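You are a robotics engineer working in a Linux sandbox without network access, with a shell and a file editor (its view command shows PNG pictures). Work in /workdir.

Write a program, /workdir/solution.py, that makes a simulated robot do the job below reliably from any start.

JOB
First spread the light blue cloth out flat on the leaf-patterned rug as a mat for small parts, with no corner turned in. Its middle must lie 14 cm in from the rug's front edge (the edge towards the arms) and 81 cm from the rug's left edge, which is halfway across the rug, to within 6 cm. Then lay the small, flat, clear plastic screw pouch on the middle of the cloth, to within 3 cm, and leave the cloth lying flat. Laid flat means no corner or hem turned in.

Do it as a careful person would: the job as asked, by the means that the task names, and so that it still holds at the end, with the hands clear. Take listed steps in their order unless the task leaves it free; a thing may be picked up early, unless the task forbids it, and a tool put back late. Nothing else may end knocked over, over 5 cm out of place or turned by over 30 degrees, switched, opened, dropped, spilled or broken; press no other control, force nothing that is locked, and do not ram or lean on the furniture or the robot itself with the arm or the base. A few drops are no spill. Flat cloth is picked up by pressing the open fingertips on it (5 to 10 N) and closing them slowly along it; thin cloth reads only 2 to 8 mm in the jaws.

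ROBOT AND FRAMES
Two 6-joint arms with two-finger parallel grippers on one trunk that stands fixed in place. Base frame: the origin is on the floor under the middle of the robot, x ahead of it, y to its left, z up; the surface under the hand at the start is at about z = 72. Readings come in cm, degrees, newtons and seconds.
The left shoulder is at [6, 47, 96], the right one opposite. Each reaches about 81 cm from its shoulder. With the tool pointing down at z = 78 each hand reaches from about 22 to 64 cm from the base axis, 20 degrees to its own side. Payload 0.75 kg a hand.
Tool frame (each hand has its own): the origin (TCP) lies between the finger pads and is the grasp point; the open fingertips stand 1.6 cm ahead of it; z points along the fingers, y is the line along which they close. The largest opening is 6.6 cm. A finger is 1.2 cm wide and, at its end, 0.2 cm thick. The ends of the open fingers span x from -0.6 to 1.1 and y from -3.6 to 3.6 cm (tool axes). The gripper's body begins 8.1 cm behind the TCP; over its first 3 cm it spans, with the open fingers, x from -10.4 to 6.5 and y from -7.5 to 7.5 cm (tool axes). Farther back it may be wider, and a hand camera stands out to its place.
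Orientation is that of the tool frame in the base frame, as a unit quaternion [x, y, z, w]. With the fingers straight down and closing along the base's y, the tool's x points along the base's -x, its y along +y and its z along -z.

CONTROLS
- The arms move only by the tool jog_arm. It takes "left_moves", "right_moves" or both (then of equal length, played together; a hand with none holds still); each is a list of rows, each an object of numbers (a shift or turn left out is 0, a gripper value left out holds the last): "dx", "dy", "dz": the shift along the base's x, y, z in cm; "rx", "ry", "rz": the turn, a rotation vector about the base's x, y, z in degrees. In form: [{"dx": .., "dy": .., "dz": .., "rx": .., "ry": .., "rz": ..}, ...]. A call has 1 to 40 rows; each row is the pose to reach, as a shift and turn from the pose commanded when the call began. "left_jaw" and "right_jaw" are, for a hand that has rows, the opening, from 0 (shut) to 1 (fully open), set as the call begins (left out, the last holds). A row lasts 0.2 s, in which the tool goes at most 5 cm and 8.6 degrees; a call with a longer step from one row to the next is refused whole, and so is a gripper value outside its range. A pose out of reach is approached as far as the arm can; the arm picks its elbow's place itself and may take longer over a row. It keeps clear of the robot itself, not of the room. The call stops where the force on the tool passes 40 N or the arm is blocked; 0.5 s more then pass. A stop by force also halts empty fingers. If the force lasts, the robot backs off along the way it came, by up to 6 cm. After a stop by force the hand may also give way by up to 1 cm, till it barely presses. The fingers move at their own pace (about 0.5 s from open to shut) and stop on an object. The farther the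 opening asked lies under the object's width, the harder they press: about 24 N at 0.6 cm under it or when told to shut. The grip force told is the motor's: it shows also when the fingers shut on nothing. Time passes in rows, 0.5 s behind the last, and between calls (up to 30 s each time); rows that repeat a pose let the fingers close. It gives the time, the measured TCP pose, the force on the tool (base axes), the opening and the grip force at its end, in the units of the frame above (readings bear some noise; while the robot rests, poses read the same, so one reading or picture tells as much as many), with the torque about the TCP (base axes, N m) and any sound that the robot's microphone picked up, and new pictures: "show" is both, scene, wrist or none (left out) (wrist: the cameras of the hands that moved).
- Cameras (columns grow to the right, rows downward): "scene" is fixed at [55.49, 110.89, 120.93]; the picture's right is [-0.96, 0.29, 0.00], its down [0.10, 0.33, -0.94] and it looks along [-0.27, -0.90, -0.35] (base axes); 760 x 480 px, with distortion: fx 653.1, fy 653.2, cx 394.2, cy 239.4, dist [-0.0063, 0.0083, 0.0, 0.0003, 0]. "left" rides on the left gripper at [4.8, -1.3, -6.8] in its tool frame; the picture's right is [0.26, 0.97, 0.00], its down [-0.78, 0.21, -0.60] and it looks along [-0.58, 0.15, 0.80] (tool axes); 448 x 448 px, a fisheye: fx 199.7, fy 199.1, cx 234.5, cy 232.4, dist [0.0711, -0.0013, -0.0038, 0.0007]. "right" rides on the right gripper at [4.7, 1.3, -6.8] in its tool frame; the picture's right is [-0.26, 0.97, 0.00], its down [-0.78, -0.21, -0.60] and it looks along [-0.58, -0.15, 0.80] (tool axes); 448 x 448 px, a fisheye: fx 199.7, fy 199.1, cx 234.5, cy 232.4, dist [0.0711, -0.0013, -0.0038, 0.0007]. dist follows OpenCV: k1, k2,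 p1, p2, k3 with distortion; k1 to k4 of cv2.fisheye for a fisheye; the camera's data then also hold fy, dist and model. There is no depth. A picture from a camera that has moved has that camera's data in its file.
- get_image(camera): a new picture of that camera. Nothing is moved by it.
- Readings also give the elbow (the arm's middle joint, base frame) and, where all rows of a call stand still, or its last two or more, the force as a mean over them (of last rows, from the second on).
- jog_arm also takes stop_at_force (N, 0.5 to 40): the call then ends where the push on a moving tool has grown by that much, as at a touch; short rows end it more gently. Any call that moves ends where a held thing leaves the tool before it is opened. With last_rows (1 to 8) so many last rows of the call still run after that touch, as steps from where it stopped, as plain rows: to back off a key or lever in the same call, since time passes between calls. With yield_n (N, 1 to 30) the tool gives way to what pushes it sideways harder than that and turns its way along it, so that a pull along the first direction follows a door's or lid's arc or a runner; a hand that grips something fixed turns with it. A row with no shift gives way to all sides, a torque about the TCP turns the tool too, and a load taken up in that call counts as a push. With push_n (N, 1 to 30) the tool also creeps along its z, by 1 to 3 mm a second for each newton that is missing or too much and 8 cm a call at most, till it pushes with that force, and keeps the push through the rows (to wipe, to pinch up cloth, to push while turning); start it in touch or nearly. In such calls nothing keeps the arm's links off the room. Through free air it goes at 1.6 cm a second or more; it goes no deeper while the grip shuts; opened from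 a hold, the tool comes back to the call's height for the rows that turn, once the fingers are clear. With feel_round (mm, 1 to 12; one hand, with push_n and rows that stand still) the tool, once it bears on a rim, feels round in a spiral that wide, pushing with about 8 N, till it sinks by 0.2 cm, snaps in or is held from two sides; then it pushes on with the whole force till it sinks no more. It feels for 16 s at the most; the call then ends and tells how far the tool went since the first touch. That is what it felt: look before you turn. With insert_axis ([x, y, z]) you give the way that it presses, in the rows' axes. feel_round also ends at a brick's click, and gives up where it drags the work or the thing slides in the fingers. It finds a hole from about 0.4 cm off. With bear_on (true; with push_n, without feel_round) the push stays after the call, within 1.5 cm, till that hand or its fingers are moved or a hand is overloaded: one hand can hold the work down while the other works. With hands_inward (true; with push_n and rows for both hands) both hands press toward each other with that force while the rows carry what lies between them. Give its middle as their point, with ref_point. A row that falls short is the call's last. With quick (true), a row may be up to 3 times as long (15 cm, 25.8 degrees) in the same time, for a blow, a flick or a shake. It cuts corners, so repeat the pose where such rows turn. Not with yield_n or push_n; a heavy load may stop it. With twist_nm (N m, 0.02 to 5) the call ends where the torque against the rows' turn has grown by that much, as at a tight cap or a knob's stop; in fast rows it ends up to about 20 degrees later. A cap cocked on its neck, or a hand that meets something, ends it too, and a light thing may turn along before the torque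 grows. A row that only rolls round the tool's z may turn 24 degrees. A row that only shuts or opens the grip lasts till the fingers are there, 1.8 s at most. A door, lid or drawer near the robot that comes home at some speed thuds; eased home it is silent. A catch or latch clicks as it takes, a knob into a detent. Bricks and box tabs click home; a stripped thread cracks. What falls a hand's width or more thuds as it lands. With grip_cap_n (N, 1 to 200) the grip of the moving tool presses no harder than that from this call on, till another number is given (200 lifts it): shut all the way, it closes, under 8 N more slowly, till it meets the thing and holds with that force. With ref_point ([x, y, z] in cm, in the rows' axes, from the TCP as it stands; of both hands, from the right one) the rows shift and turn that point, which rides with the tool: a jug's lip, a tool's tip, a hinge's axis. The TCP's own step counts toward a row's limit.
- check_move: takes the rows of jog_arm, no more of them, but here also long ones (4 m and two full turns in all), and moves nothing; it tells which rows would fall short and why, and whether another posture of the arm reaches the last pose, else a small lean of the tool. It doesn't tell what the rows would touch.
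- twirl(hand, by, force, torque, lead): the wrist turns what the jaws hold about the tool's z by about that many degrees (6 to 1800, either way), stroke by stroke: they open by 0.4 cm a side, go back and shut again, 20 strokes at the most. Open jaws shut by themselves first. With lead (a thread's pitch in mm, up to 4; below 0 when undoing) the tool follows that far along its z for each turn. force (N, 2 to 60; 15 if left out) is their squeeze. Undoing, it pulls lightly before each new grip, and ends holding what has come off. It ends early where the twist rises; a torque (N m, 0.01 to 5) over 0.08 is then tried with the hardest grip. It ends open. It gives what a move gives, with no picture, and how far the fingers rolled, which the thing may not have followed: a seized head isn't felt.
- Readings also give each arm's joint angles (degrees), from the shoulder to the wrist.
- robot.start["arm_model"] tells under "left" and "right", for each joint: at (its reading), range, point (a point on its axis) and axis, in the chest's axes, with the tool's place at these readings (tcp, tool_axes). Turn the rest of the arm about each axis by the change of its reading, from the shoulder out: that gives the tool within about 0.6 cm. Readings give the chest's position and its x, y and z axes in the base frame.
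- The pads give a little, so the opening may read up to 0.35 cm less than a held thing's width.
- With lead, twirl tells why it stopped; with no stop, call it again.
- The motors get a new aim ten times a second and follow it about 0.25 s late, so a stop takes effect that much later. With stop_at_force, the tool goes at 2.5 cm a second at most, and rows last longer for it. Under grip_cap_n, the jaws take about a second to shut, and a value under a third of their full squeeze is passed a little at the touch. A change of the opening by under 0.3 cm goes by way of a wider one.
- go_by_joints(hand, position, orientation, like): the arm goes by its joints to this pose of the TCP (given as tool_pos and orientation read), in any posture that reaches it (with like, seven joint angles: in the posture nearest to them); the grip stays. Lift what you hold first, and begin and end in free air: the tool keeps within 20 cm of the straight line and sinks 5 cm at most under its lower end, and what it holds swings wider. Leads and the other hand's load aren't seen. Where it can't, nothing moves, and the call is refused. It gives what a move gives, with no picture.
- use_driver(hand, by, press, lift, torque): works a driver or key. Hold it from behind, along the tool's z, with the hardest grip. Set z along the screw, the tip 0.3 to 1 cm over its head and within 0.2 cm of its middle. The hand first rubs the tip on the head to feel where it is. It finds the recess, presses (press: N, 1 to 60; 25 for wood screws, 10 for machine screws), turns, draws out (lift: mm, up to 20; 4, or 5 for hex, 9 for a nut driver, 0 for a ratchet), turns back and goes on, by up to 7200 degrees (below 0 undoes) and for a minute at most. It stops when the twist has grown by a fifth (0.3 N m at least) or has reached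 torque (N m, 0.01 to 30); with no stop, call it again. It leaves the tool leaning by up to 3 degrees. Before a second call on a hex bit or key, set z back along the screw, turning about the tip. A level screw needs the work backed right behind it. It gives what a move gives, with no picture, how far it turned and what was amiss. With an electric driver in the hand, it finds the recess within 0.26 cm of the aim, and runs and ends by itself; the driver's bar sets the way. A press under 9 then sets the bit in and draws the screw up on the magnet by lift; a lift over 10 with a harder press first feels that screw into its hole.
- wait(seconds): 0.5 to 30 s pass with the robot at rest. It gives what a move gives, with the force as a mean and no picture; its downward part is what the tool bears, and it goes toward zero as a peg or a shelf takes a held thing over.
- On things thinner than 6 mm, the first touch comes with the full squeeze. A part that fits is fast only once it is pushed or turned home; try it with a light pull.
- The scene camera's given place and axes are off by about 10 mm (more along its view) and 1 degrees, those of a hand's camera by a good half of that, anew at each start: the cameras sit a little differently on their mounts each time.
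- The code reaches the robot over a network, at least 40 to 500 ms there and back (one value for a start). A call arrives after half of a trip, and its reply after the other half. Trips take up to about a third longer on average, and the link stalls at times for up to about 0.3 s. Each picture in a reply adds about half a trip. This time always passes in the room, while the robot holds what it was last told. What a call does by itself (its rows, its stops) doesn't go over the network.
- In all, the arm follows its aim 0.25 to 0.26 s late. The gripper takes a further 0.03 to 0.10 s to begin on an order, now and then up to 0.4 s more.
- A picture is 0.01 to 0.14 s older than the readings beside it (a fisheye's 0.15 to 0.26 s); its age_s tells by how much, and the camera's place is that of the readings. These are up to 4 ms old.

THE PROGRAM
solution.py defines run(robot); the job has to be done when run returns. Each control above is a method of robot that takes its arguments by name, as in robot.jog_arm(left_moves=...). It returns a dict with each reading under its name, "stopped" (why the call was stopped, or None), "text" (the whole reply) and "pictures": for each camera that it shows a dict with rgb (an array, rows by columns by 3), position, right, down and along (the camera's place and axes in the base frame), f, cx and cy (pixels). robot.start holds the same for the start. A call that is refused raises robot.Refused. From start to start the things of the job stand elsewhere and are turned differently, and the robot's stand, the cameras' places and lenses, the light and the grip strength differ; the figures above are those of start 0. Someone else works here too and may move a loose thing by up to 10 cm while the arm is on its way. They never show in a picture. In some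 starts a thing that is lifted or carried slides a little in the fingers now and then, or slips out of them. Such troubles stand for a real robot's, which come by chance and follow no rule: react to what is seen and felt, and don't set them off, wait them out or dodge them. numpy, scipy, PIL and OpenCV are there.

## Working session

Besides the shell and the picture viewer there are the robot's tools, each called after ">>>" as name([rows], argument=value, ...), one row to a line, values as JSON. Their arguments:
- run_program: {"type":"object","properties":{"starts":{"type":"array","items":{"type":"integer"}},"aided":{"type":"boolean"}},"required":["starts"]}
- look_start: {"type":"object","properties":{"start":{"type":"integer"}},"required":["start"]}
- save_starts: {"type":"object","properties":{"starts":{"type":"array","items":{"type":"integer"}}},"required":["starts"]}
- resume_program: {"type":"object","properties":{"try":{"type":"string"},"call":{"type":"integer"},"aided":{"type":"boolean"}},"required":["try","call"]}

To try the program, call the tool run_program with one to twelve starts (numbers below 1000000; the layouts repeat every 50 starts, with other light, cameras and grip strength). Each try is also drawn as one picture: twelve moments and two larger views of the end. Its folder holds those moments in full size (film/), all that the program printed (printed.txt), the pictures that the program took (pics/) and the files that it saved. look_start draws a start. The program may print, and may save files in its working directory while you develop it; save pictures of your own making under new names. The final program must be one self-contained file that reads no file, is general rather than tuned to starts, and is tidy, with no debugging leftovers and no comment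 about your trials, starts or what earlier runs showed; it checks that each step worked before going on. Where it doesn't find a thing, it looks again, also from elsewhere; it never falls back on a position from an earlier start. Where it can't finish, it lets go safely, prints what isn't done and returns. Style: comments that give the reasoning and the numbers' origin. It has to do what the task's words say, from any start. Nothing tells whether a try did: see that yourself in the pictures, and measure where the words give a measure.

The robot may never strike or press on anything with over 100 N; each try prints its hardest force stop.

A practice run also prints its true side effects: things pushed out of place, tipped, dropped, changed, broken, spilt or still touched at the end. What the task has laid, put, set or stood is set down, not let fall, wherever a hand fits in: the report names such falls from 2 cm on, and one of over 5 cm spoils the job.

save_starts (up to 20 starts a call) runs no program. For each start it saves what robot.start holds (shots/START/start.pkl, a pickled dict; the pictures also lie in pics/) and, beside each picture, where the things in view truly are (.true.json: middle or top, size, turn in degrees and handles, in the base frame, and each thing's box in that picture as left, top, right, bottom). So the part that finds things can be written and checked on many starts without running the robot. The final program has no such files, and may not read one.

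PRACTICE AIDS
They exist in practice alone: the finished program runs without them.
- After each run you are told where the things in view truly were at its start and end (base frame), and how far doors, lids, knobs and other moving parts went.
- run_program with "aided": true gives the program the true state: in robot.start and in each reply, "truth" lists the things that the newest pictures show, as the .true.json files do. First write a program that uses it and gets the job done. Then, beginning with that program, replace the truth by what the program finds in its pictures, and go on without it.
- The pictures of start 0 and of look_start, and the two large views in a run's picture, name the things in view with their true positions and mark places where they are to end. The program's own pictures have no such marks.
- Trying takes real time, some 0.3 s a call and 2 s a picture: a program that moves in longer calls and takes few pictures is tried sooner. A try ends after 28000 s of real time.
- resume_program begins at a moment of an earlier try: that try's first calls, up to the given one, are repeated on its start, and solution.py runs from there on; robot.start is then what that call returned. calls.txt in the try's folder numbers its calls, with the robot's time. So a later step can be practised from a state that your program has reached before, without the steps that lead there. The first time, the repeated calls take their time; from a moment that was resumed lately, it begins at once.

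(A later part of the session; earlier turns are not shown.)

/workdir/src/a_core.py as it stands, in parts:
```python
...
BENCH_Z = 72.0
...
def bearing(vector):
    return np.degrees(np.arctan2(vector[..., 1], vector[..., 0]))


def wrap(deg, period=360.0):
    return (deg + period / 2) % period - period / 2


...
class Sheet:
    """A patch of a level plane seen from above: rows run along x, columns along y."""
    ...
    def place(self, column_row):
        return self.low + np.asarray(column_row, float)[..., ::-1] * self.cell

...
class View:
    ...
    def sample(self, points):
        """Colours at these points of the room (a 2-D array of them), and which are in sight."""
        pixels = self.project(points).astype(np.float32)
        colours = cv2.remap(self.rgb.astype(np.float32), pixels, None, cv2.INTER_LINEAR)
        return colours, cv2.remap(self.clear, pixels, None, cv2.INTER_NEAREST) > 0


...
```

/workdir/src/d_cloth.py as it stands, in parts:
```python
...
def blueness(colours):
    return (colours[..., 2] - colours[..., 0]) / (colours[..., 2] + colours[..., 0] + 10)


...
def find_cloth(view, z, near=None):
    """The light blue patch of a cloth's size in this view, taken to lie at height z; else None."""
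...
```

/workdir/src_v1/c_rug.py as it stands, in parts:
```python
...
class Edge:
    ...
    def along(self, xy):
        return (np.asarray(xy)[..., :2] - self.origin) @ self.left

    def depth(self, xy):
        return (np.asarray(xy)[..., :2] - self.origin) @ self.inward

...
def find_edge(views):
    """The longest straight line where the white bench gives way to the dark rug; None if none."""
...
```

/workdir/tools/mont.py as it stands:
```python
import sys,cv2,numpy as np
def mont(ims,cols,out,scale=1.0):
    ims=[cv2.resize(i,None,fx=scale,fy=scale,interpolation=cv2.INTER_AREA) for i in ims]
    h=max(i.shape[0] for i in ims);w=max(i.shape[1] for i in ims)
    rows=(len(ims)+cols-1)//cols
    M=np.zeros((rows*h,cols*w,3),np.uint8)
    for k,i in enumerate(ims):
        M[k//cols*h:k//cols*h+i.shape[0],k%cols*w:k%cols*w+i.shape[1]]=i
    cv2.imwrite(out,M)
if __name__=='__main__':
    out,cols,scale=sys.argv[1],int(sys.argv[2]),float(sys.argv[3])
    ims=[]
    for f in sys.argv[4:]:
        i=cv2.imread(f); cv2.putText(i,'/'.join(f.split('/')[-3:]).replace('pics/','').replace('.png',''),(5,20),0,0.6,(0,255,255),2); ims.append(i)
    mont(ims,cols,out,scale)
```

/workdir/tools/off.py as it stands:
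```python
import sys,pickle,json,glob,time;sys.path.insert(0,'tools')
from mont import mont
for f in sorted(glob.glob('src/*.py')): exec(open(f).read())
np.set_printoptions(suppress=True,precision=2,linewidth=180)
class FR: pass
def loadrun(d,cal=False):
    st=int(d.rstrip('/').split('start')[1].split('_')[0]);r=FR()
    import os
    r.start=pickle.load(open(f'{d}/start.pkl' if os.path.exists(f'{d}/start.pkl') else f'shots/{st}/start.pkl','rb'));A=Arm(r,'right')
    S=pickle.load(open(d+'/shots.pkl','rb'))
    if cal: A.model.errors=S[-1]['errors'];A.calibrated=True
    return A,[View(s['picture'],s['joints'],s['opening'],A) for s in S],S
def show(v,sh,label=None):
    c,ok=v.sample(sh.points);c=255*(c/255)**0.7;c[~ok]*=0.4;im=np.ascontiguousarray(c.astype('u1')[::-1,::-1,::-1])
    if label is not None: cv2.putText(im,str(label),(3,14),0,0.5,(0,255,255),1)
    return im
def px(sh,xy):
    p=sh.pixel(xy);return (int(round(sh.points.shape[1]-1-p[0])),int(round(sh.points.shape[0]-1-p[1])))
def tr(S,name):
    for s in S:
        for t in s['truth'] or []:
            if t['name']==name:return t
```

```bash
cd /workdir && for s in 13 12 26 3 19 39; do echo "== $s"; grep -E -B1 '^(SEEN|HELD)' runs/013_start$s/log.txt | grep -E '^(SEEN|HELD)|TRUE cloth' | sed -E 's/ +/ /g; s/TRUE bag.*//' | cut -c1-150; grep -E '^(drag|goal|lost|OFF|corner)' runs/013_start$s/log.txt; done
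```

```text
== 13
 shot 10 TRUE cloth [42.2, -18.2, 72.1] top 72.2 sides [14.6 14.7 14.7 14.7] z [72.1 72.1 72.1 72.2] 
SEEN True [ 41.77 -17.59] 222.1 [14.43 14.57 14.43 14.57]
 shot 16 TRUE cloth [65.6, -30.4, 72.5] top 73.3 sides [14.3 14.6 14.8 14.8] z [73.3 72.5 72.5 72.6] 
SEEN True [ 65.43 -29.41] 221.4 [14.48 14.76 14.48 14.76]
HELD 0.0
HELD 0.0
HELD 0.0
HELD 9.5
HELD 9.5
 shot 45 TRUE cloth [68.5, -31.4, 72.8] top 75.4 sides [ 7.2 14.6 8.3 14.8] z [73. 72.5 72.7 73.1] 
SEEN True [ 69.75 -30.25] 105.4 [ 7.08 14.71 8.1 15.16]
goal [ 68.61 -28.64]
drag [ 49.44 -24.28] 3.839790416686201 31 [ 71.27 -34.26] [-41.07 -38.56] [-31.07 -28.56] 33.25
corner shift [0.09 0.08]
OFF [array([-0.17,  0.99])]
== 12
 shot 9 TRUE cloth [37.1, -28.2, 72.1] top 72.2 sides [14.6 14.7 14.7 14.7] z [72.1 72.1 72.1 72.2] 
SEEN True [ 37.65 -28.61] 218.7 [14.31 14.43 14.31 14.43]
 shot 15 TRUE cloth [61.7, -40.2, 72.5] top 73.2 sides [14.3 14.5 14.7 14.8] z [73.2 72.5 72.5 72.6] 
SEEN True [ 62.01 -40.57] 219.7 [14.57 14.59 14.37 14.55]
HELD None
HELD 0.0
HELD 0.0
HELD 4.75
HELD 4.75
 shot 42 TRUE cloth [63.9, -40.6, 72.6] top 73.5 sides [ 9.6 14.5 9. 14.8] z [73.1 72.5 73.2 72.7] 
SEEN True [ 65.43 -41.15] 116.0 [ 9.88 14.61 8.61 14.68]
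goal [ 64.29 -39.76]
drag [ 45.06 -35.43] 3.27792144069467 33 [ 68.39 -44.82] [-42.61 -38.52] [-32.61 -28.52] 33.25
corner shift [0.23 0.12]
OFF [array([ 0.31, -0.37])]
== 26
 shot 9 TRUE cloth [32.2, -28.2, 72.1] top 72.2 sides [14.6 14.7 14.7 14.7] z [72.1 72.1 72.1 72.2] 
SEEN True [ 32.15 -28.28] 222.0 [14.42 14.55 14.42 14.55]
 shot 15 TRUE cloth [57.1, -39.3, 72.5] top 73.3 sides [14.4 14.5 14.7 14.8] z [73.3 72.5 72.5 72.6] 
SEEN True [ 56.98 -39.29] 219.9 [14.69 14.52 14.37 14.67]
HELD None
HELD 0.0
HELD 0.0
HELD 9.5
HELD 9.5
 shot 42 TRUE cloth [57.4, -39.9, 72.5] top 73.2 sides [14.4 14.5 14.7 14.8] z [73.2 72.5 72.5 72.6] 
SEEN True [ 57.34 -39.87] 220.0 [14.76 14.77 14.27 14.67]
goal [ 58.82 -39.33]
drag [ 39.71 -35.02] 2.163684601770197 33 [ 63.18 -44.05] [-41.73 -37.64] [-31.73 -27.64] 33.25
corner shift [ 0.11 -0.  ]
OFF [array([-0.12,  0.01])]
== 3
 shot 9 TRUE cloth [32.1, -28.2, 72.1] top 72.2 sides [14.6 14.7 14.7 14.7] z [72.1 72.1 72.1 72.2] 
SEEN True [ 32. -28.72] 219.7 [14.31 14.54 14.21 14.53]
 shot 16 TRUE cloth [57.2, -39.5, 72.5] top 73.3 sides [14.4 14.4 14.7 14.8] z [73.3 72.5 72.5 72.6] 
SEEN True [ 56.93 -40.15] 220.8 [14.7 14.53 14.39 14.58]
HELD None
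HELD 0.0
HELD 0.0
HELD 9.5
HELD 9.5
 shot 44 TRUE cloth [57.7, -39.6, 72.5] top 73.3 sides [14.3 14.5 14.7 14.7] z [73.3 72.5 72.5 72.6] 
SEEN True [ 57.42 -40.2 ] 219.5 [14.67 14.63 14.47 14.59]
goal [ 58.6  -39.94]
drag [ 39.45 -35.54] 2.3060475227197923 33 [ 62.79 -44.88] [-42.49 -38.4 ] [-32.49 -28.4 ] 33.25
corner shift [ 0.03 -0.08]
OFF [array([-0.27, -0.65])]
== 19
 shot 9 TRUE cloth [37.2, -18.2, 72.1] top 72.2 sides [14.6 14.7 14.7 14.7] z [72.1 72.1 72.1 72.2] 
SEEN True [ 37.66 -18.48] 218.1 [14.31 14.43 14.42 14.34]
 shot 15 TRUE cloth [62.4, -30.2, 72.5] top 73.1 sides [14.5 14.5 14.8 14.8] z [73.1 72.5 72.5 72.6] 
SEEN True [ 62.81 -30.53] 223.6 [14.93 14.88 14.58 14.58]
HELD 0.0
HELD 0.0
HELD 0.0
HELD 9.5
HELD 9.5
 shot 44 TRUE cloth [62.8, -30.8, 72.5] top 73.1 sides [14.4 14.7 14.7 14.7] z [73.1 72.5 72.5 72.6] 
SEEN True [ 63.27 -31.1 ] 222.5 [14.85 14.83 14.49 14.61]
goal [ 64.22 -29.95]
drag [ 45.13 -25.28] 2.1981797785110637 32 [ 68.94 -34.87] [-42.31 -35.41] [-32.31 -25.41] 33.25
corner shift [-0.17  0.22]
OFF [array([ 0.41, -0.33])]
== 39
 shot 9 TRUE cloth [42.2, -23.2, 72.1] top 72.2 sides [14.6 14.7 14.7 14.7] z [72.1 72.1 72.1 72.2] 
SEEN True [ 42.13 -22.16] 217.5 [14.24 14.38 14.24 14.48]
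 shot 15 TRUE cloth [66.2, -35.2, 72.5] top 73.1 sides [14.2 14.4 14.7 14.8] z [73.1 72.5 72.5 72.6] 
SEEN True [ 66.34 -33.49] 220.0 [14.42 14.61 14.42 14.61]
HELD 0.0
HELD 0.0
HELD 0.0
HELD 9.5
HELD 9.5
 shot 44 TRUE cloth [69.9, -34.6, 73.2] top 75.3 sides [14. 14.4 4.2 11.8] z [72.7 72.5 72.6 73.2] 
SEEN True [ 71.39 -33.16] 129.0 [13.24 7.76 9.98 12.48]
goal [ 69.08 -32.94]
drag [ 49.77 -28.7 ] 2.7558725046756045 31 [ 73.07 -36.93] [-40.57 -33.22] [-30.57 -23.22] 33.25
corner shift [0.18 0.06]
OFF [array([0.14, 1.71])]
```

```bash
cd /workdir && cat > tools/t21.py <<'E'
exec(open('tools/off.py').read())
import re
rows=[]
for s in [13,12,26,3,19,39]:
    d=f'runs/013_start{s}'; A,V,S=loadrun(d,True); L=open(d+'/log.txt').read().split('\n')
    ids=[];last=None
    for i,l in enumerate(L):
        m=re.match(r'\s+shot (\d+)',l)
        if m: last=int(m.group(1))
        if l.startswith('pouch'): ids.append(last)
    ims=[]
    for k in ids[1:7]:
        t=[t for t in S[k]['truth'] if t['name']=='screw bag'][0]; c=np.array(t['centre'][:2])
        ims.append(show(V[k],Sheet(c-9,c+9,t['centre'][2],0.07),f'{s}:{k}'))
    while len(ims)<6: ims.append(ims[0]*0)
    rows.append(np.hstack([i[:257,:257] for i in ims]))
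cv2.imwrite('view/p.png',np.vstack(rows))
E
python3 tools/t21.py && echo ok
```

```text
ok
```

View /workdir/view/p.png

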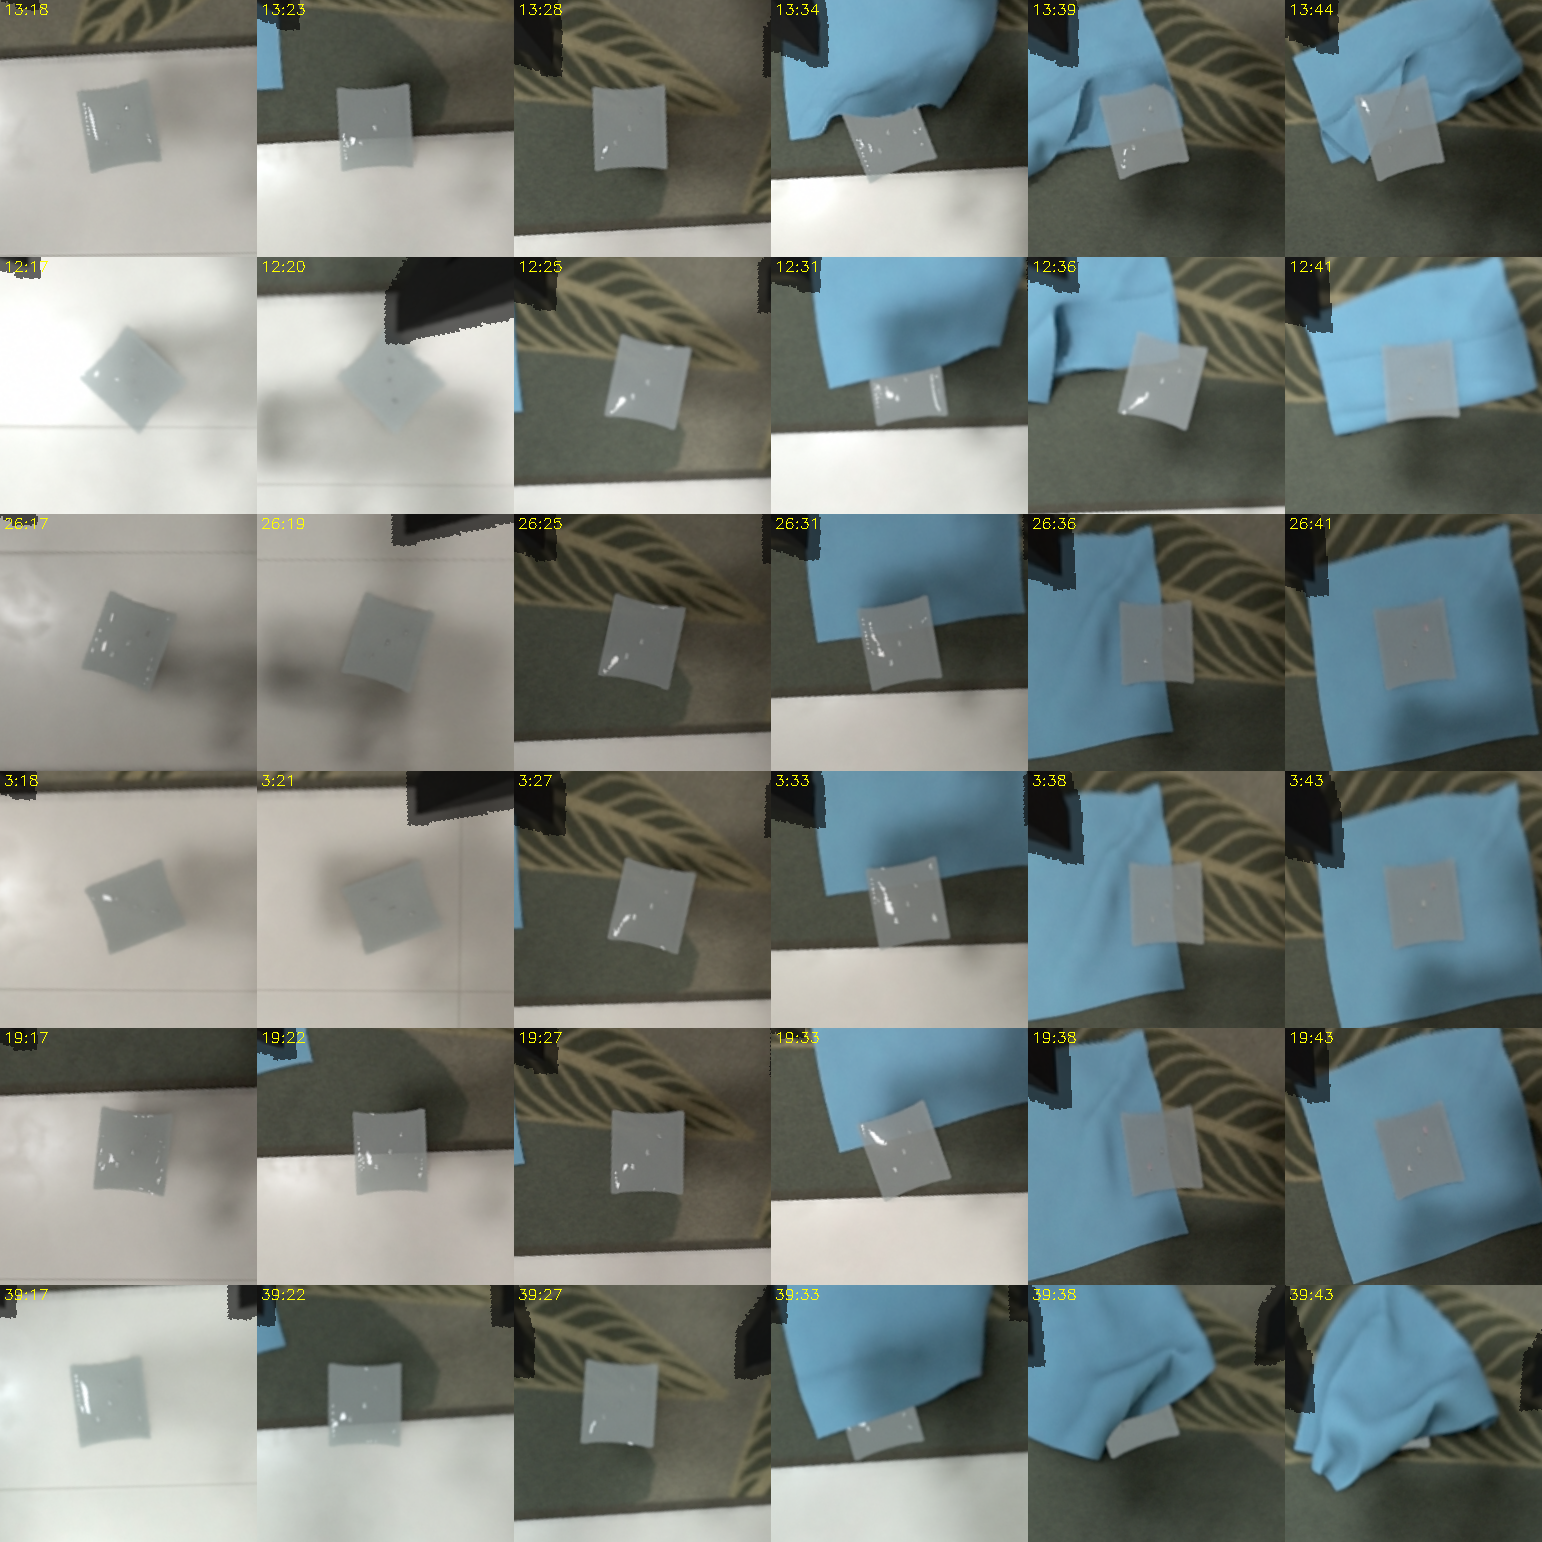

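```bash
cd /workdir && awk '/shot 28/{f=1} f' runs/013_start13/log.txt | sed -E 's/ +/ /g; s/\[ /[/g; s/ \]/]/g; s/tips=//; s/TRUE cloth.*sides/S/; s/z \[[^]]*\]//' | head -42 | cut -c1-200
```

```text
 shot 28 S [14.3 14.6 14.8 14.8]  TRUE bag [62.8, -47.4, 72.6] yaw -179.0 tilt 0
DET [0.17 -0.03]
pouch {'middle': array([62.63, -46.41]), 'yaw': 1.0, 'length': 1.0, 'width': 1.0, 'misfit': 8.4}
 t=217 n=8 [62.62 -46.47 76.76] low=76.75 lean=1 roll=0.6 yaw=1 lag=[-0.03 -0.07 0.35] F=[5.2 0.1 5.3] w=6.61 
 shot 29 S [14.3 14.6 14.8 14.8]  TRUE bag [62.8, -47.4, 72.6] yaw -179.0 tilt 0
DET [0.15 -0.04]
close {'middle': array([62.63, -46.41]), 'yaw': 1.0, 'length': 1.0, 'width': 1.0, 'misfit': 8.4}
 t=220 n=6 [62.57 -46.46 74.6] low=74.60 lean=1 roll=0.5 yaw=1 lag=[-0.08 -0.05 0.34] F=[4.2 -0.8 5.4] w=6.61 
 t=222 n=4 [62.38 -46.47 73.13] low=73.13 lean=1 roll=0.5 yaw=1 lag=[-0.24 -0.05 0.27] F=[-11.1 -0.8 4.5] w=6.61 
 t=223 n=2 [62.21 -46.45 72.59] low=72.59 lean=0 roll=0.5 yaw=1 lag=[-0.4 -0.02 0.13] F=[-13.3 -0.1 3.9] w=6.61 
 t=224 n=2 [62.23 -46.44 72.55] low=72.55 lean=1 roll=0.6 yaw=1 lag=[-0.38 -0.03 0.49] F=[-21.4 -0.2 9.6] w=6.61 
 t=226 n=2 [62.29 -46.82 72.52] low=72.52 lean=0 roll=0.1 yaw=1 lag=[-0.34 -0.39 0.46] F=[-24.5 -0.9 8.2] w=5.39 {'jaw': 5.4} 
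 t=229 n=6 [62.33 -46.94 72.52] low=72.52 lean=0 roll=0.0 yaw=1 lag=[-0.3 -0.51 0.46] F=[-19.3 -1.1 8.5] w=4.69 {'jaw': 0.0, 'grip_cap_n': 12.0} 
 shot 30 S [14.3 14.6 14.8 14.8]  TRUE bag [62.8, -47.8, 72.7] yaw 180.0 tilt 0
 t=232 n=8 [62.71 -46.44 72.89] low=72.88 lean=1 roll=0.6 yaw=1 lag=[-1.07 -0.03 -2.27] F=[15.6 0.2 -6.8] w=4.69 
 t=233 n=3 [62.94 -46.42 73.29] low=73.27 lean=1 roll=0.7 yaw=1 lag=[-1.05 -0.01 -2.48] F=[7.4 -1.1 -8.] w=4.69 
HELD 0.0
 t=236 n=7 [60.32 -40.91 72.61] low=72.59 lean=2 roll=0.9 yaw=10 lag=[-0.8 -0.36 -1.81] F=[25.9 1.2 -5.7] w=4.69 
 shot 31 S [14.3 14.6 14.8 14.8]  TRUE bag [60.9, -41.7, 72.7] yaw -171.0 tilt 1
 t=239 n=7 [58.49 -35.1 72.58] low=72.56 lean=2 roll=1.0 yaw=19 lag=[-0.83 -0.42 -1.84] F=[25.5 4.5 -7.5] w=4.69 
 shot 32 S [13.7 14.7 14.7 10.1]  TRUE bag [59.1, -35.8, 72.7] yaw -162.0 tilt 1
 t=242 n=7 [56.68 -29.34 72.57] low=72.55 lean=2 roll=0.8 yaw=19 lag=[-0.86 -0.53 -1.85] F=[17.8 4.9 -8.] w=4.69 
 shot 33 S [14.4 14.6 14.7 9.7]  TRUE bag [57.4, -30.0, 72.7] yaw -161.0 tilt 1
 t=244 n=4 [58.27 -28.52 74.48] low=74.48 lean=1 roll=0.7 yaw=19 lag=[-0.26 -0.26 0.07] F=[-21.5 -7.9 3.7] w=4.69 
 t=246 n=3 [57.27 -28.85 73.27] low=73.26 lean=1 roll=0.7 yaw=19 lag=[-0.55 -0.28 -1.14] F=[18.1 5.2 -2.3] w=4.69 
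 t=247 n=2 [57.34 -28.82 73.21] low=73.21 lean=1 roll=0.7 yaw=19 lag=[-0.49 -0.25 -0.8] F=[14.6 5.2 -1.4] w=4.69 
 t=248 n=2 [57.43 -28.76 73.15] low=73.14 lean=1 roll=0.7 yaw=19 lag=[-0.41 -0.19 -0.47] F=[11.8 4.2 0.2] w=4.69 
 t=250 n=2 [57.53 -28.75 73.14] low=73.13 lean=1 roll=0.7 yaw=19 lag=[-0.32 -0.18 -0.08] F=[-3. -0.7 3.1] w=4.69 
 t=251 n=2 [57.7 -28.67 73.11] low=73.11 lean=1 roll=0.7 yaw=19 lag=[-0.16 -0.1 0.3] F=[3.2 0.1 4.6] w=4.69 
 t=252 n=2 [57.64 -28.69 72.66] low=72.66 lean=1 roll=0.6 yaw=19 lag=[-0.22 -0.11 0.24] F=[-6.8 -3.1 5.9] w=4.69 
 t=254 n=2 [57.64 -28.72 72.51] low=72.51 lean=1 roll=0.6 yaw=19 lag=[-0.21 -0.14 0.09] F=[4.4 1.3 4.7] w=5.35 {'jaw': 5.3} 
 t=256 n=2 [57.55 -28.48 72.52] low=72.52 lean=1 roll=0.7 yaw=19 lag=[-0.3 0.1 0.09] F=[3.8 2.5 6.7] w=5.89 {'jaw': 5.9} 
 t=259 n=10 [58.19 -28.27 73.93] low=73.92 lean=2 roll=0.7 yaw=20 lag=[-1.01 -0.17 -2.32] F=[5.3 3.3 -8.] w=5.95 
 t=260 n=2 [58.51 -28.19 74.57] low=74.54 lean=2 roll=0.6 yaw=20 lag=[-0.86 -0.14 -2.16] F=[25.1 9. -5.7] w=5.95 
 t=262 n=3 [57.62 -28.38 77.95] low=77.95 lean=1 roll=1.3 yaw=20 lag=[-0.83 -0.17 -2.46] F=[-0.7 0.2 -8.3] w=5.95 
 t=264 n=5 [58.19 -29.21 84.06] low=84.04 lean=2 roll=-0.5 yaw=1 lag=[-0.47 -0.02 -2.34] F=[2.1 1.5 -7.2] w=6.62 {'jaw': 6.6} 
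 shot 34 S [14.1 14.6 14.7 10.3]  TRUE bag [57.9, -29.8, 72.6] yaw -159.0 tilt 0
DET [-0.42 -0.27]
pouch {'middle': array([57.73, -28.81]), 'yaw': 21.0, 'length': 1.0, 'width': 1.0, 'misfit': 8.4}
 t=268 n=8 [57.82 -28.91 76.89] low=76.79 lean=10 roll=0.6 yaw=21 lag=[0.08 -0.12 0.48] F=[3.8 0.2 5.] w=6.62 
 shot 35 S [14.1 14.6 14.7 10.3]  TRUE bag [57.9, -29.8, 72.6] yaw -159.0 tilt 0
DET [-0.01 -0.13]
```

```bash
cd /workdir && cat > tools/t22.py <<'E'
exec(open('tools/off.py').read())
import re
for s in [13,12,26,3,19,39]:
    d=f'runs/013_start{s}'; A,V,S=loadrun(d,True); L=open(d+'/log.txt').read().split('\n')
    E=find_edge(V[:9]); ids=[];last=None
    for i,l in enumerate(L):
        m=re.match(r'\s+shot (\d+)',l)
        if m: last=int(m.group(1))
        if l.startswith('pouch'): ids.append(last)
    off=np.array(eval([l for l in L if l.startswith('OFF')][0][4:],{'array':np.array})[0])
    for k in [ids[1],ids[3],ids[-1]]:
        t=[t for t in S[k]['truth'] if t['name']=='screw bag'][0]; c=np.array(t['centre'][:2])+off
        sh=Sheet(c-25,c+25,t['centre'][2],0.1); col,seen=V[k].sample(sh.points); lv=np.log(cv2.GaussianBlur(col,(0,0),1.5)+4)
        f=np.dstack([lv[...,1]-lv[...,0],lv[...,2]-lv[...,0],lv[...,1]])
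        r=np.linalg.norm(sh.points[...,:2]-c,axis=-1); dep=E.depth(sh.points); bl=blueness(col)
        bench=seen&(dep<-1)&(dep>-12)&(r>4)&(col.max(-1)<250)&(bl<0.1); w=np.median(f[bench],0)
        P=lambda m:(np.percentile(f[m]-w,[3,50,97],axis=0).T.round(2).tolist() if m.sum()>50 else None)
        print(s,k,'w',w,'\n   pouch',P(seen&(r<1.8)),'\n   rug',P(seen&(dep>1)&(dep<20)&(bl<0.05)&(r>4)&(r<15)), 'bench',P(bench)[:2])
E
python3 tools/t22.py
```

```text
13 18 w [-0.02 -0.07  5.13] 
   pouch [[0.06, 0.07, 0.07], [0.08, 0.08, 0.1], [-0.37, -0.34, -0.05]] 
   rug [[-0.08, -0.03, 0.09], [-0.38, -0.2, -0.06], [-1.59, -1.02, -0.77]] bench [[-0.02, 0.0, 0.02], [-0.04, 0.0, 0.04]]
13 28 w [-0.02 -0.07  5.18] 
   pouch [[0.06, 0.07, 0.08], [0.08, 0.1, 0.11], [-0.56, -0.53, -0.49]] 
   rug [[-0.08, -0.03, 0.1], [-0.41, -0.2, -0.03], [-1.95, -1.11, -0.81]] bench [[-0.01, 0.0, 0.02], [-0.04, 0.0, 0.02]]
13 44 w [-0.01 -0.07  5.17] 
   pouch [[0.06, 0.11, 0.14], [0.1, 0.18, 0.24], [-0.56, -0.47, -0.41]] 
   rug [[-0.06, 0.07, 0.1], [-0.38, -0.12, -0.04], [-2.23, -1.21, -0.79]] bench [[-0.02, 0.0, 0.01], [-0.04, 0.0, 0.02]]
12 17 w [ 0.   -0.04  5.4 ] 
   pouch [[0.06, 0.07, 0.07], [0.09, 0.09, 0.1], [-0.45, -0.42, -0.27]] 
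   rug [[0.05, 0.08, 0.12], [-0.08, -0.04, 0.05], [-1.6, -1.22, -1.14]] bench [[-0.01, 0.0, 0.01], [-0.02, 0.0, 0.02]]
12 25 w [-0.01 -0.04  5.35] 
   pouch [[0.06, 0.07, 0.08], [0.08, 0.1, 0.11], [-0.55, -0.53, -0.43]] 
   rug [[-0.07, -0.03, 0.09], [-0.39, -0.18, 0.01], [-1.96, -1.13, -0.78]] bench [[-0.01, 0.0, 0.02], [-0.04, 0.0, 0.02]]
12 41 w [ 0.   -0.04  5.44] 
   pouch [[0.11, 0.14, 0.15], [0.19, 0.24, 0.26], [-0.47, -0.45, -0.44]] 
   rug [[-0.05, 0.07, 0.09], [-0.34, -0.07, -0.03], [-1.73, -1.21, -0.83]] bench [[-0.02, 0.0, 0.01], [-0.02, 0.0, 0.01]]
26 17 w [-0.03 -0.1   4.95] 
   pouch [[0.05, 0.06, 0.07], [0.07, 0.08, 0.09], [-0.55, -0.46, -0.3]] 
   rug None bench [[-0.02, 0.0, 0.01], [-0.02, 0.0, 0.01]]
26 25 w [-0.04 -0.11  4.88] 
   pouch [[0.06, 0.08, 0.09], [0.09, 0.11, 0.11], [-0.59, -0.57, -0.47]] 
   rug [[-0.09, -0.03, 0.1], [-0.45, -0.22, -0.04], [-2.08, -1.17, -0.81]] bench [[-0.01, 0.0, 0.02], [-0.04, 0.0, 0.02]]
26 41 w [-0.03 -0.1   4.89] 
   pouch [[0.09, 0.15, 0.16], [0.2, 0.25, 0.26], [-0.41, -0.39, -0.37]] 
   rug [[-0.07, 0.07, 0.12], [-0.38, -0.12, -0.0], [-1.8, -1.17, -0.73]] bench [[-0.02, 0.0, 0.01], [-0.02, 0.0, 0.01]]
3 18 w [-0.04 -0.12  5.07] 
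   pouch [[0.06, 0.07, 0.07], [0.07, 0.08, 0.09], [-0.41, -0.36, -0.33]] 
   rug [[-0.07, -0.03, 0.03], [-0.38, -0.23, -0.18], [-1.52, -0.89, -0.71]] bench [[-0.02, 0.0, 0.02], [-0.04, 0.0, 0.04]]
3 27 w [-0.04 -0.12  5.08] 
   pouch [[0.06, 0.07, 0.08], [0.08, 0.1, 0.11], [-0.57, -0.54, -0.43]] 
   rug [[-0.08, -0.03, 0.09], [-0.42, -0.2, -0.04], [-1.95, -1.15, -0.79]] bench [[-0.01, 0.0, 0.02], [-0.04, 0.0, 0.02]]
3 43 w [-0.03 -0.12  5.03] 
   pouch [[0.1, 0.14, 0.15], [0.2, 0.24, 0.25], [-0.41, -0.38, -0.37]] 
   rug [[-0.06, 0.07, 0.11], [-0.38, -0.1, 0.0], [-1.74, -1.17, -0.77]] bench [[-0.01, 0.0, 0.01], [-0.02, 0.0, 0.01]]
19 17 w [-0.04 -0.1   4.95] 
   pouch [[0.06, 0.07, 0.07], [0.08, 0.08, 0.09], [-0.44, -0.35, -0.13]] 
   rug [[-0.04, 0.08, 0.1], [-0.29, -0.07, -0.04], [-1.79, -1.23, -0.97]] bench [[-0.02, 0.0, 0.02], [-0.05, 0.0, 0.04]]
19 27 w [-0.05 -0.11  5.02] 
   pouch [[0.06, 0.07, 0.08], [0.08, 0.1, 0.11], [-0.56, -0.54, -0.42]] 
   rug [[-0.08, -0.03, 0.09], [-0.43, -0.2, 0.0], [-2.02, -1.14, -0.81]] bench [[-0.02, 0.0, 0.02], [-0.04, 0.0, 0.02]]
19 43 w [-0.04 -0.1   5.01] 
   pouch [[0.1, 0.14, 0.16], [0.19, 0.24, 0.26], [-0.43, -0.41, -0.38]] 
   rug [[-0.08, 0.06, 0.1], [-0.41, -0.15, -0.02], [-2.13, -1.22, -0.8]] bench [[-0.03, 0.0, 0.01], [-0.06, 0.0, 0.01]]
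39 17 w [ 0.03 -0.02  5.3 ] 
   pouch [[0.03, 0.07, 0.07], [0.07, 0.08, 0.09], [-0.33, -0.28, 0.06]] 
   rug [[-0.07, -0.03, 0.08], [-0.37, -0.19, -0.07], [-1.45, -0.99, -0.72]] bench [[-0.01, 0.0, 0.02], [-0.03, 0.0, 0.05]]
39 27 w [ 0.03 -0.03  5.27] 
   pouch [[0.07, 0.07, 0.08], [0.09, 0.1, 0.11], [-0.59, -0.58, -0.55]] 
   rug [[-0.07, -0.02, 0.1], [-0.38, -0.18, -0.02], [-1.69, -1.14, -0.86]] bench [[-0.01, 0.0, 0.02], [-0.02, 0.0, 0.03]]
39 43 w [ 0.04 -0.02  5.27] 
   pouch [[0.5, 0.51, 0.53], [0.77, 0.79, 0.81], [-0.59, -0.47, -0.37]] 
   rug [[-0.05, 0.08, 0.1], [-0.33, -0.08, -0.02], [-1.85, -1.28, -0.85]] bench [[-0.02, 0.0, 0.01], [-0.01, 0.0, 0.01]]
```

```bash
cd /workdir && cat > src/e_pouch.py <<'E'


# ---------------------------------------------------------------- seeing the pouch

POUCH_LENGTH, POUCH_WIDTH, POUCH_THICKNESS = 5.6, 4.8, 0.5     # as measured in pictures
POUCH_RADIUS = math.hypot(POUCH_LENGTH, POUCH_WIDTH) / 2


class Pouch:
    """A rectangle round a patch of film: its middle, its two sides, the bearing of the longer."""

    def __init__(self, outline):
        outline = outline.astype(np.float32)
        box = cv2.boxPoints(cv2.minAreaRect(outline))
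        short, long = sorted((box[1] - box[0], box[2] - box[1]), key=np.linalg.norm)
        self.middle, self.yaw = box.mean(0).astype(float), wrap(bearing(long), 180)
        self.length, self.width = np.linalg.norm(long), np.linalg.norm(short)
        fill = cv2.contourArea(outline) / max(self.length * self.width, 1e-6)
        self.misfit = (abs(self.length - POUCH_LENGTH) + abs(self.width - POUCH_WIDTH)
                       + 10 * max(0.85 - fill, 0))


def bench_white(views, edge):
    """The bench's colour before the rug in this light, as the logarithms of red, green and blue."""
    levels = []
    for view in views:
        xy = edge.place(*np.meshgrid(edge.along(view.place) + np.arange(-20, 20, 0.3), np.arange(-12, -2, 0.3)))
        colours, seen = view.sample(np.dstack([xy, np.full(xy.shape[:2], BENCH_Z)]))
        levels.append(np.log(colours[seen & (colours.max(-1) < 245) & (blueness(colours) < 0.1)] + 4))
    levels = np.concatenate(levels)
    return np.median(levels[:, 0]) + np.median(levels - levels[:, :1], axis=0)


def find_pouch(view, middle, span, z, white):
    """The patch of film of the pouch's size and shape within span cm of middle; else None."""
    sheet = Sheet(middle - span, middle + span, z + POUCH_THICKNESS / 2, 0.1)
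    colours, seen = view.sample(sheet.points)
    colours = cv2.GaussianBlur(colours, (0, 0), 1.5)
    red, green, blue = np.moveaxis(np.log(colours + 4) - white, -1, 0)
    # On any ground the film is a cool grey: against red, its green is at least 7 % and its blue
    # 8 to 26 % above the bench's, which no shadow changes. The rug is darker and has less blue
    # than the bench; the cloth has 80 % more. The limits lie halfway between.
    film = (green - red > 0.033) & (blue - red > 0.04) & (blue - red < 0.5) & (green > -1.1)
    mask = (film & seen & (colours.max(-1) < 245)).astype(np.uint8)
    # The opening takes off the thin seam of that colour which blur puts round the cloth.
    mask = cv2.morphologyEx(mask, cv2.MORPH_OPEN, cv2.getStructuringElement(cv2.MORPH_ELLIPSE, (9, 9)))
    found = [Pouch(sheet.place(outline[:, 0])) for outline in
             cv2.findContours(mask, cv2.RETR_EXTERNAL, cv2.CHAIN_APPROX_NONE)[0] if len(outline) > 100]
    return min((pouch for pouch in found if pouch.misfit < 1.5), key=lambda pouch: pouch.misfit, default=None)
E
cat > tools/t23.py <<'E'
exec(open('tools/off.py').read())
import re
for d in sys.argv[1:]:
    A,V,S=loadrun(d,True); L=open(d+'/log.txt').read().split('\n')
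    E=find_edge(V[:9]); W=bench_white(V[:9],E); ids=[];last=None
    for i,l in enumerate(L):
        m=re.match(r'\s+shot (\d+)',l)
        if m: last=int(m.group(1))
        if l.startswith(('pouch','close','SEEN')): ids.append((last,l[0]))
    c0=find_cloth(V[ids[0][0]],72.2); off=c0.middle-[t for t in S[ids[0][0]]['truth'] if t['name']=='microfibre cloth'][0]['centre'][:2]
    out=[];tt=None
    for k,kind in [(i,'v') for i in range(9)]+ids:
        t=[t for t in S[k]['truth'] if t['name']=='screw bag']; tt=t[0] if t else tt
        p=find_pouch(V[k],V[k].place[:2],35,tt['centre'][2]-0.25 if tt else 72,W)
        if p is None: out.append(f'{k}{kind}:'+('MISS' if t else '-'))
        else: out.append(f"{k}{kind}:{np.linalg.norm(p.middle-off-tt['centre'][:2]):.1f}/{wrap(p.yaw-tt['yaw'],180):.0f}/{p.misfit:.1f}" if tt else f'{k}:FP')
    print(d,W,' '.join(out))
E
python3 tools/t23.py runs/013_* runs/010_start24 runs/010_start5
```

```text
runs/013_start12 [5.37 5.37 5.33] 0v:0.2/-1/0.2 1v:MISS 2v:MISS 3v:MISS 4v:0.2/-1/0.4 5v:MISS 6v:MISS 7v:0.2/-1/0.2 8v:MISS 9S:0.2/0/0.3 15S:MISS 16p:0.2/0/0.4 17p:0.2/-0/0.3 18c:0.2/-0/0.4 20p:0.2/-1/0.2 21c:0.2/-1/0.3 25p:0.4/-0/0.4 26c:0.3/-0/0.4 31p:MISS 32c:MISS 36p:0.2/-0/0.7 37c:0.1/-0/0.8 41p:0.3/-1/0.6 42S:0.3/-0/0.6
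runs/013_start13 [5.18 5.18 5.12] 0v:0.6/1/0.6 1v:MISS 2v:MISS 3v:MISS 4v:0.6/-1/0.5 5v:0.6/1/0.3 6v:0.6/1/0.1 7v:0.6/1/0.4 8v:MISS 10S:MISS 16S:MISS 17p:0.6/1/0.3 18p:0.6/1/0.1 19c:0.7/1/0.2 23p:0.5/1/0.4 24c:0.6/2/0.5 28p:0.6/2/0.4 29c:0.5/1/0.3 34p:0.2/89/0.9 35c:0.3/-1/0.8 39p:0.4/1/1.1 40c:0.5/0/1.2 44p:0.5/0/1.0 45S:0.5/-0/1.1
runs/013_start19 [5.12 5.08 5.02] 0v:0.0/-0/0.3 1v:0.1/-0/0.2 2v:0.2/-0/0.3 3v:MISS 4v:0.1/0/0.2 5v:MISS 6v:MISS 7v:MISS 8v:0.1/-0/0.2 9S:0.1/1/0.2 15S:MISS 16p:0.1/0/0.3 17p:0.1/-0/0.2 18c:0.2/-0/0.2 22p:0.1/-0/0.4 23c:0.1/-0/0.4 27p:0.2/0/0.3 28c:0.2/0/0.3 33p:0.0/0/0.6 34c:0.1/0/0.5 38p:0.1/-1/0.3 39c:0.1/-1/0.6 43p:0.1/0/0.2 44S:0.1/-0/0.2
runs/013_start26 [5.04 5.01 4.94] 0v:0.1/-1/0.3 1v:MISS 2v:MISS 3v:MISS 4v:0.2/0/0.2 5v:MISS 6v:0.3/-0/0.3 7v:0.2/-0/0.3 8v:0.2/-0/0.3 9S:0.2/0/0.3 15S:MISS 16p:0.2/1/0.3 17p:0.2/-1/0.3 18c:MISS 19p:0.1/-0/0.3 20c:0.1/-1/0.2 25p:0.2/1/0.4 26c:0.2/1/0.3 31p:0.1/2/0.7 32c:0.1/1/0.7 36p:0.2/-2/0.2 37c:0.2/-2/0.5 41p:0.0/0/0.2 42S:0.0/0/0.2
runs/013_start3 [5.2  5.17 5.1 ] 0v:MISS 1v:MISS 2v:MISS 3v:MISS 4v:MISS 5v:0.4/-2/0.4 6v:0.4/-0/0.5 7v:MISS 8v:MISS 9S:MISS 16S:MISS 17p:0.4/-0/0.3 18p:0.4/-1/0.3 19c:0.4/-1/0.2 21p:0.4/-1/0.4 22c:0.5/-1/0.2 27p:0.4/1/0.3 28c:0.3/-1/0.3 33p:0.0/-2/0.6 34c:0.2/1/0.6 38p:0.2/-2/0.1 39c:0.3/-2/0.4 43p:0.2/-1/0.2 44S:0.3/-1/0.2
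runs/013_start39 [5.24 5.28 5.23] 0v:0.9/2/0.9 1v:MISS 2v:MISS 3v:MISS 4v:MISS 5v:1.0/1/0.3 6v:0.9/1/0.2 7v:1.0/0/0.5 8v:MISS 9S:MISS 15S:MISS 16p:0.9/1/0.2 17p:1.0/1/0.3 18c:1.1/1/0.2 22p:0.9/1/0.5 23c:0.9/1/0.4 27p:1.0/1/0.3 28c:1.0/1/0.3 33p:MISS 34c:MISS 38p:MISS 39c:MISS 43p:MISS 44S:MISS
runs/010_start24 [5.33 5.23 5.12] 0v:0.1/-0/0.3 1v:MISS 2v:MISS 3v:MISS 4v:0.1/1/0.2 5v:MISS 6v:0.3/-0/0.2 7v:0.2/1/0.2 8v:0.1/1/0.2 9S:0.0/0/0.4 15S:MISS 16p:0.2/0/0.2 17c:0.1/-0/0.2
runs/010_start5 [5.19 5.15 5.07] 0v:0.1/-0/0.2 1v:MISS 2v:MISS 3v:MISS 4v:0.1/1/0.5 5v:MISS 6v:MISS 7v:0.1/-0/0.1 8v:MISS 9S:MISS 15S:MISS 21S:MISS 22p:0.1/0/0.2 23c:0.1/0/0.2 32p:0.1/0/0.2 33S:0.2/0/0.2
```

```bash
cd /workdir && F='s/ +/ /g; s/\[ /[/g; s/ \]/]/g; s/tips=//; s/TRUE cloth.*sides/S/; s/z \[[^]]*\]//; s/S \[[^]]*\]//'; awk '/shot 17/{f=1} f' runs/013_start12/log.txt | sed -E "$F" | head -19 | cut -c1-200; echo; awk '/shot 18/{f=1} f' runs/013_start3/log.txt | sed -E "$F" | head -20 | cut -c1-200;  echo; awk '/shot 17/{f=1} f' runs/013_start26/log.txt | sed -E "$F" | head -22 | cut -c1-200
```

```text
 shot 17   TRUE bag [40.3, -43.9, 72.2] yaw 47.0 tilt 0
DET [0.1 0.06]
pouch {'middle': array([40.61, -44.27]), 'yaw': 47.0, 'length': 1.0, 'width': 1.0, 'misfit': 8.4}
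 t=124 n=11 [40.68 -44.24 76.41] low=76.40 lean=1 roll=0.6 yaw=47 lag=[0.07 0.02 0.41] F=[2.6 0.5 6.7] w=6.59 
 shot 18   TRUE bag [40.3, -43.9, 72.2] yaw 47.0 tilt 0
DET [0.16 0.11]
close {'middle': array([40.61, -44.27]), 'yaw': 47.0, 'length': 1.0, 'width': 1.0, 'misfit': 8.4}
 t=127 n=6 [40.69 -44.25 74.19] low=74.18 lean=1 roll=0.6 yaw=47 lag=[0.08 0. 0.4] F=[3.9 -0.1 6.6] w=6.59 
 t=129 n=4 [40.59 -44.25 72.88] low=72.88 lean=1 roll=0.7 yaw=47 lag=[-0.01 -0.02 0.47] F=[2.2 0.7 5.7] w=6.59 
 t=130 n=2 [40.52 -44.25 72.61] low=72.61 lean=1 roll=0.7 yaw=47 lag=[-0.08 -0.01 0.49] F=[-0.4 0.1 5.8] w=6.59 
 t=131 n=2 [40.47 -44.24 72.4] low=72.40 lean=1 roll=0.9 yaw=47 lag=[-0.12 -0.01 0.43] F=[-3.6 -1.5 6.3] w=6.59 
 t=132 n=2 [40.42 -44.26 72.23] low=72.23 lean=1 roll=0.8 yaw=47 lag=[-0.17 -0.02 0.42] F=[-3.1 -1.6 7.2] w=6.59 
 t=134 n=2 [40.36 -44.26 72.09] low=72.09 lean=1 roll=1.1 yaw=47 lag=[-0.23 -0.03 0.44] F=[-8.2 -0.8 7.8] w=6.59 
 t=135 n=2 [40.38 -44.27 72.07] low=72.07 lean=1 roll=1.0 yaw=47 lag=[-0.2 -0.04 0.57] F=[-6.7 -1.4 13.8] w=6.57 
 t=136 n=2 [40.56 -44.41 72.04] low=72.04 lean=1 roll=0.7 yaw=47 lag=[-0.03 -0.17 0.54] F=[-10.2 -3.2 12.1] w=5.37 {'jaw': 5.4} 
 t=142 n=6 [40.88 -44.44 72.06] low=72.05 lean=1 roll=0.3 yaw=47 lag=[0.27 -0.21 0.55] F=[-6.7 -2.9 8.1] w=0.02 {'jaw': 0.0, 'grip_cap_n': 12.0} 
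 shot 19   TRUE bag [44.3, -52.9, 72.2] yaw 46.0 tilt 0
 t=144 n=5 [40.99 -44.28 72.32] low=72.31 lean=1 roll=0.1 yaw=47 lag=[-0.65 -0.12 -0.83] F=[8.9 2.1 -10.6] w=0.02 
 t=146 n=3 [41.32 -44.23 72.76] low=72.74 lean=2 roll=-0.3 yaw=47 lag=[-0.67 -0.09 -0.93] F=[13. 1. -10.6] w=0.02 

 shot 18   TRUE bag [37.9, -67.2, 72.2] yaw 112.0 tilt 0
DET [-0.22 0.2]
pouch {'middle': array([37.63, -67.85]), 'yaw': -68.0, 'length': 1.0, 'width': 1.0, 'misfit': 8.4}
 t=119 n=14 [37.76 -67.76 76.52] low=76.52 lean=1 roll=-0.1 yaw=-68 lag=[0.13 0.11 0.52] F=[2.4 -2.2 6.4] w=6.6 
 shot 19   TRUE bag [37.9, -67.2, 72.2] yaw 112.0 tilt 0
DET [-0.23 0.18]
close {'middle': array([37.63, -67.85]), 'yaw': -68.0, 'length': 1.0, 'width': 1.0, 'misfit': 8.4}
 t=121 n=6 [37.74 -67.73 74.1] low=74.10 lean=0 roll=-0.3 yaw=-68 lag=[0.1 0.11 0.41] F=[1.4 -0.3 5.8] w=6.6 
 t=122 n=4 [37.64 -67.68 72.79] low=72.79 lean=1 roll=-0.4 yaw=-68 lag=[0. 0.14 0.39] F=[-1.1 2.3 5.9] w=6.6 
 t=124 n=2 [37.65 -67.65 72.56] low=72.56 lean=1 roll=-0.4 yaw=-68 lag=[0.01 0.17 0.4] F=[-2.6 1.4 5.7] w=6.6 
 t=125 n=2 [37.61 -67.63 72.29] low=72.29 lean=1 roll=-0.4 yaw=-68 lag=[-0.03 0.19 0.32] F=[-3.2 0.6 5.9] w=6.6 
 t=126 n=2 [37.6 -67.65 72.18] low=72.18 lean=1 roll=-0.4 yaw=-68 lag=[-0.04 0.16 0.41] F=[-0.8 0.8 5.8] w=6.6 
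 t=127 n=2 [37.6 -67.63 72.06] low=72.06 lean=1 roll=-0.4 yaw=-68 lag=[-0.04 0.18 0.48] F=[-2.5 1.6 11.] w=6.57 
 t=128 n=2 [37.83 -67.6 72.07] low=72.06 lean=1 roll=0.1 yaw=-68 lag=[0.17 0.21 0.49] F=[3.4 0.7 10.5] w=5.38 {'jaw': 5.4} 
 t=134 n=6 [37.8 -67.68 72.04] low=72.03 lean=1 roll=0.1 yaw=-68 lag=[0.14 0.13 0.46] F=[1.9 -0.2 11.] w=0.01 {'jaw': 0.0, 'grip_cap_n': 12.0} 
 shot 20   TRUE bag [37.9, -74.1, 72.2] yaw 111.0 tilt 0
 t=136 n=6 [37.95 -67.82 72.45] low=72.44 lean=1 roll=0.4 yaw=-68 lag=[-0.67 0.62 -1.15] F=[6. -3.9 -9.5] w=0.01 
 t=137 n=2 [38.16 -67.96 72.85] low=72.83 lean=2 roll=0.7 yaw=-68 lag=[-0.65 0.6 -1.13] F=[7.9 -5.9 -9.6] w=0.01 
 t=139 n=2 [38.2 -67.91 72.87] low=72.86 lean=2 roll=0.9 yaw=-68 lag=[-0.61 0.64 -1.1] F=[7.4 -3.1 -8.1] w=6.57 {'jaw': 6.6} 
HELD None

 shot 17   TRUE bag [25.7, -49.8, 72.2] yaw -20.0 tilt 0
DET [0.16 -0.01]
pouch {'middle': array([25.58, -49.79]), 'yaw': -20.0, 'length': 1.0, 'width': 1.0, 'misfit': 8.4}
 t=128 n=9 [25.82 -49.72 76.29] low=76.29 lean=1 roll=0.3 yaw=-20 lag=[0.21 0.07 0.3] F=[2.5 -0.9 8.2] w=6.62 
 shot 18   TRUE bag [26.2, -58.8, 72.2] yaw -17.0 tilt 0
DET None
close {'middle': array([26.08, -58.79]), 'yaw': -17.0, 'length': 1.0, 'width': 1.0, 'misfit': 8.4}
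HELD None
 t=130 n=3 [25.23 -49.53 80.08] low=80.08 lean=0 roll=0.3 yaw=-20 lag=[-0.56 0.19 -0.32] F=[-0.4 -1.7 -10.9] w=6.62 
 t=132 n=5 [28.21 -49.52 85.93] low=85.92 lean=1 roll=0.5 yaw=-0 lag=[-0.46 0.16 -0.47] F=[-0.5 -1.7 -9.5] w=6.62 {'jaw': 6.6} 
 shot 19   TRUE bag [26.2, -58.8, 72.2] yaw -17.0 tilt 0
DET [0.11 -0.11]
pouch {'middle': array([26.08, -58.79]), 'yaw': -17.0, 'length': 1.0, 'width': 1.0, 'misfit': 8.4}
 t=136 n=11 [26.27 -58.73 76.38] low=76.38 lean=1 roll=0.3 yaw=-17 lag=[0.16 0.06 0.39] F=[3. -0.3 7.4] w=6.62 
 shot 20   TRUE bag [26.2, -58.8, 72.2] yaw -17.0 tilt 0
DET [0.14 0.01]
close {'middle': array([26.08, -58.79]), 'yaw': -17.0, 'length': 1.0, 'width': 1.0, 'misfit': 8.4}
 t=139 n=6 [26.24 -58.73 74.11] low=74.11 lean=1 roll=0.4 yaw=-17 lag=[0.14 0.05 0.29] F=[1.5 -0.2 6.2] w=6.62 
 t=141 n=4 [26.17 -58.7 72.78] low=72.78 lean=1 roll=0.4 yaw=-17 lag=[0.08 0.08 0.25] F=[1.7 -0.4 6.3] w=6.62 
 t=142 n=2 [26.17 -58.68 72.54] low=72.54 lean=1 roll=0.4 yaw=-17 lag=[0.08 0.1 0.25] F=[1. -1. 7.2] w=6.62 
 t=144 n=2 [26.1 -58.66 72.42] low=72.42 lean=0 roll=0.3 yaw=-17 lag=[0.01 0.12 0.25] F=[-1.2 2.5 7.2] w=6.62 
 t=145 n=2 [26.1 -58.67 72.41] low=72.41 lean=0 roll=0.3 yaw=-17 lag=[0.01 0.11 0.32] F=[-0.9 2.1 6.3] w=6.62 
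```

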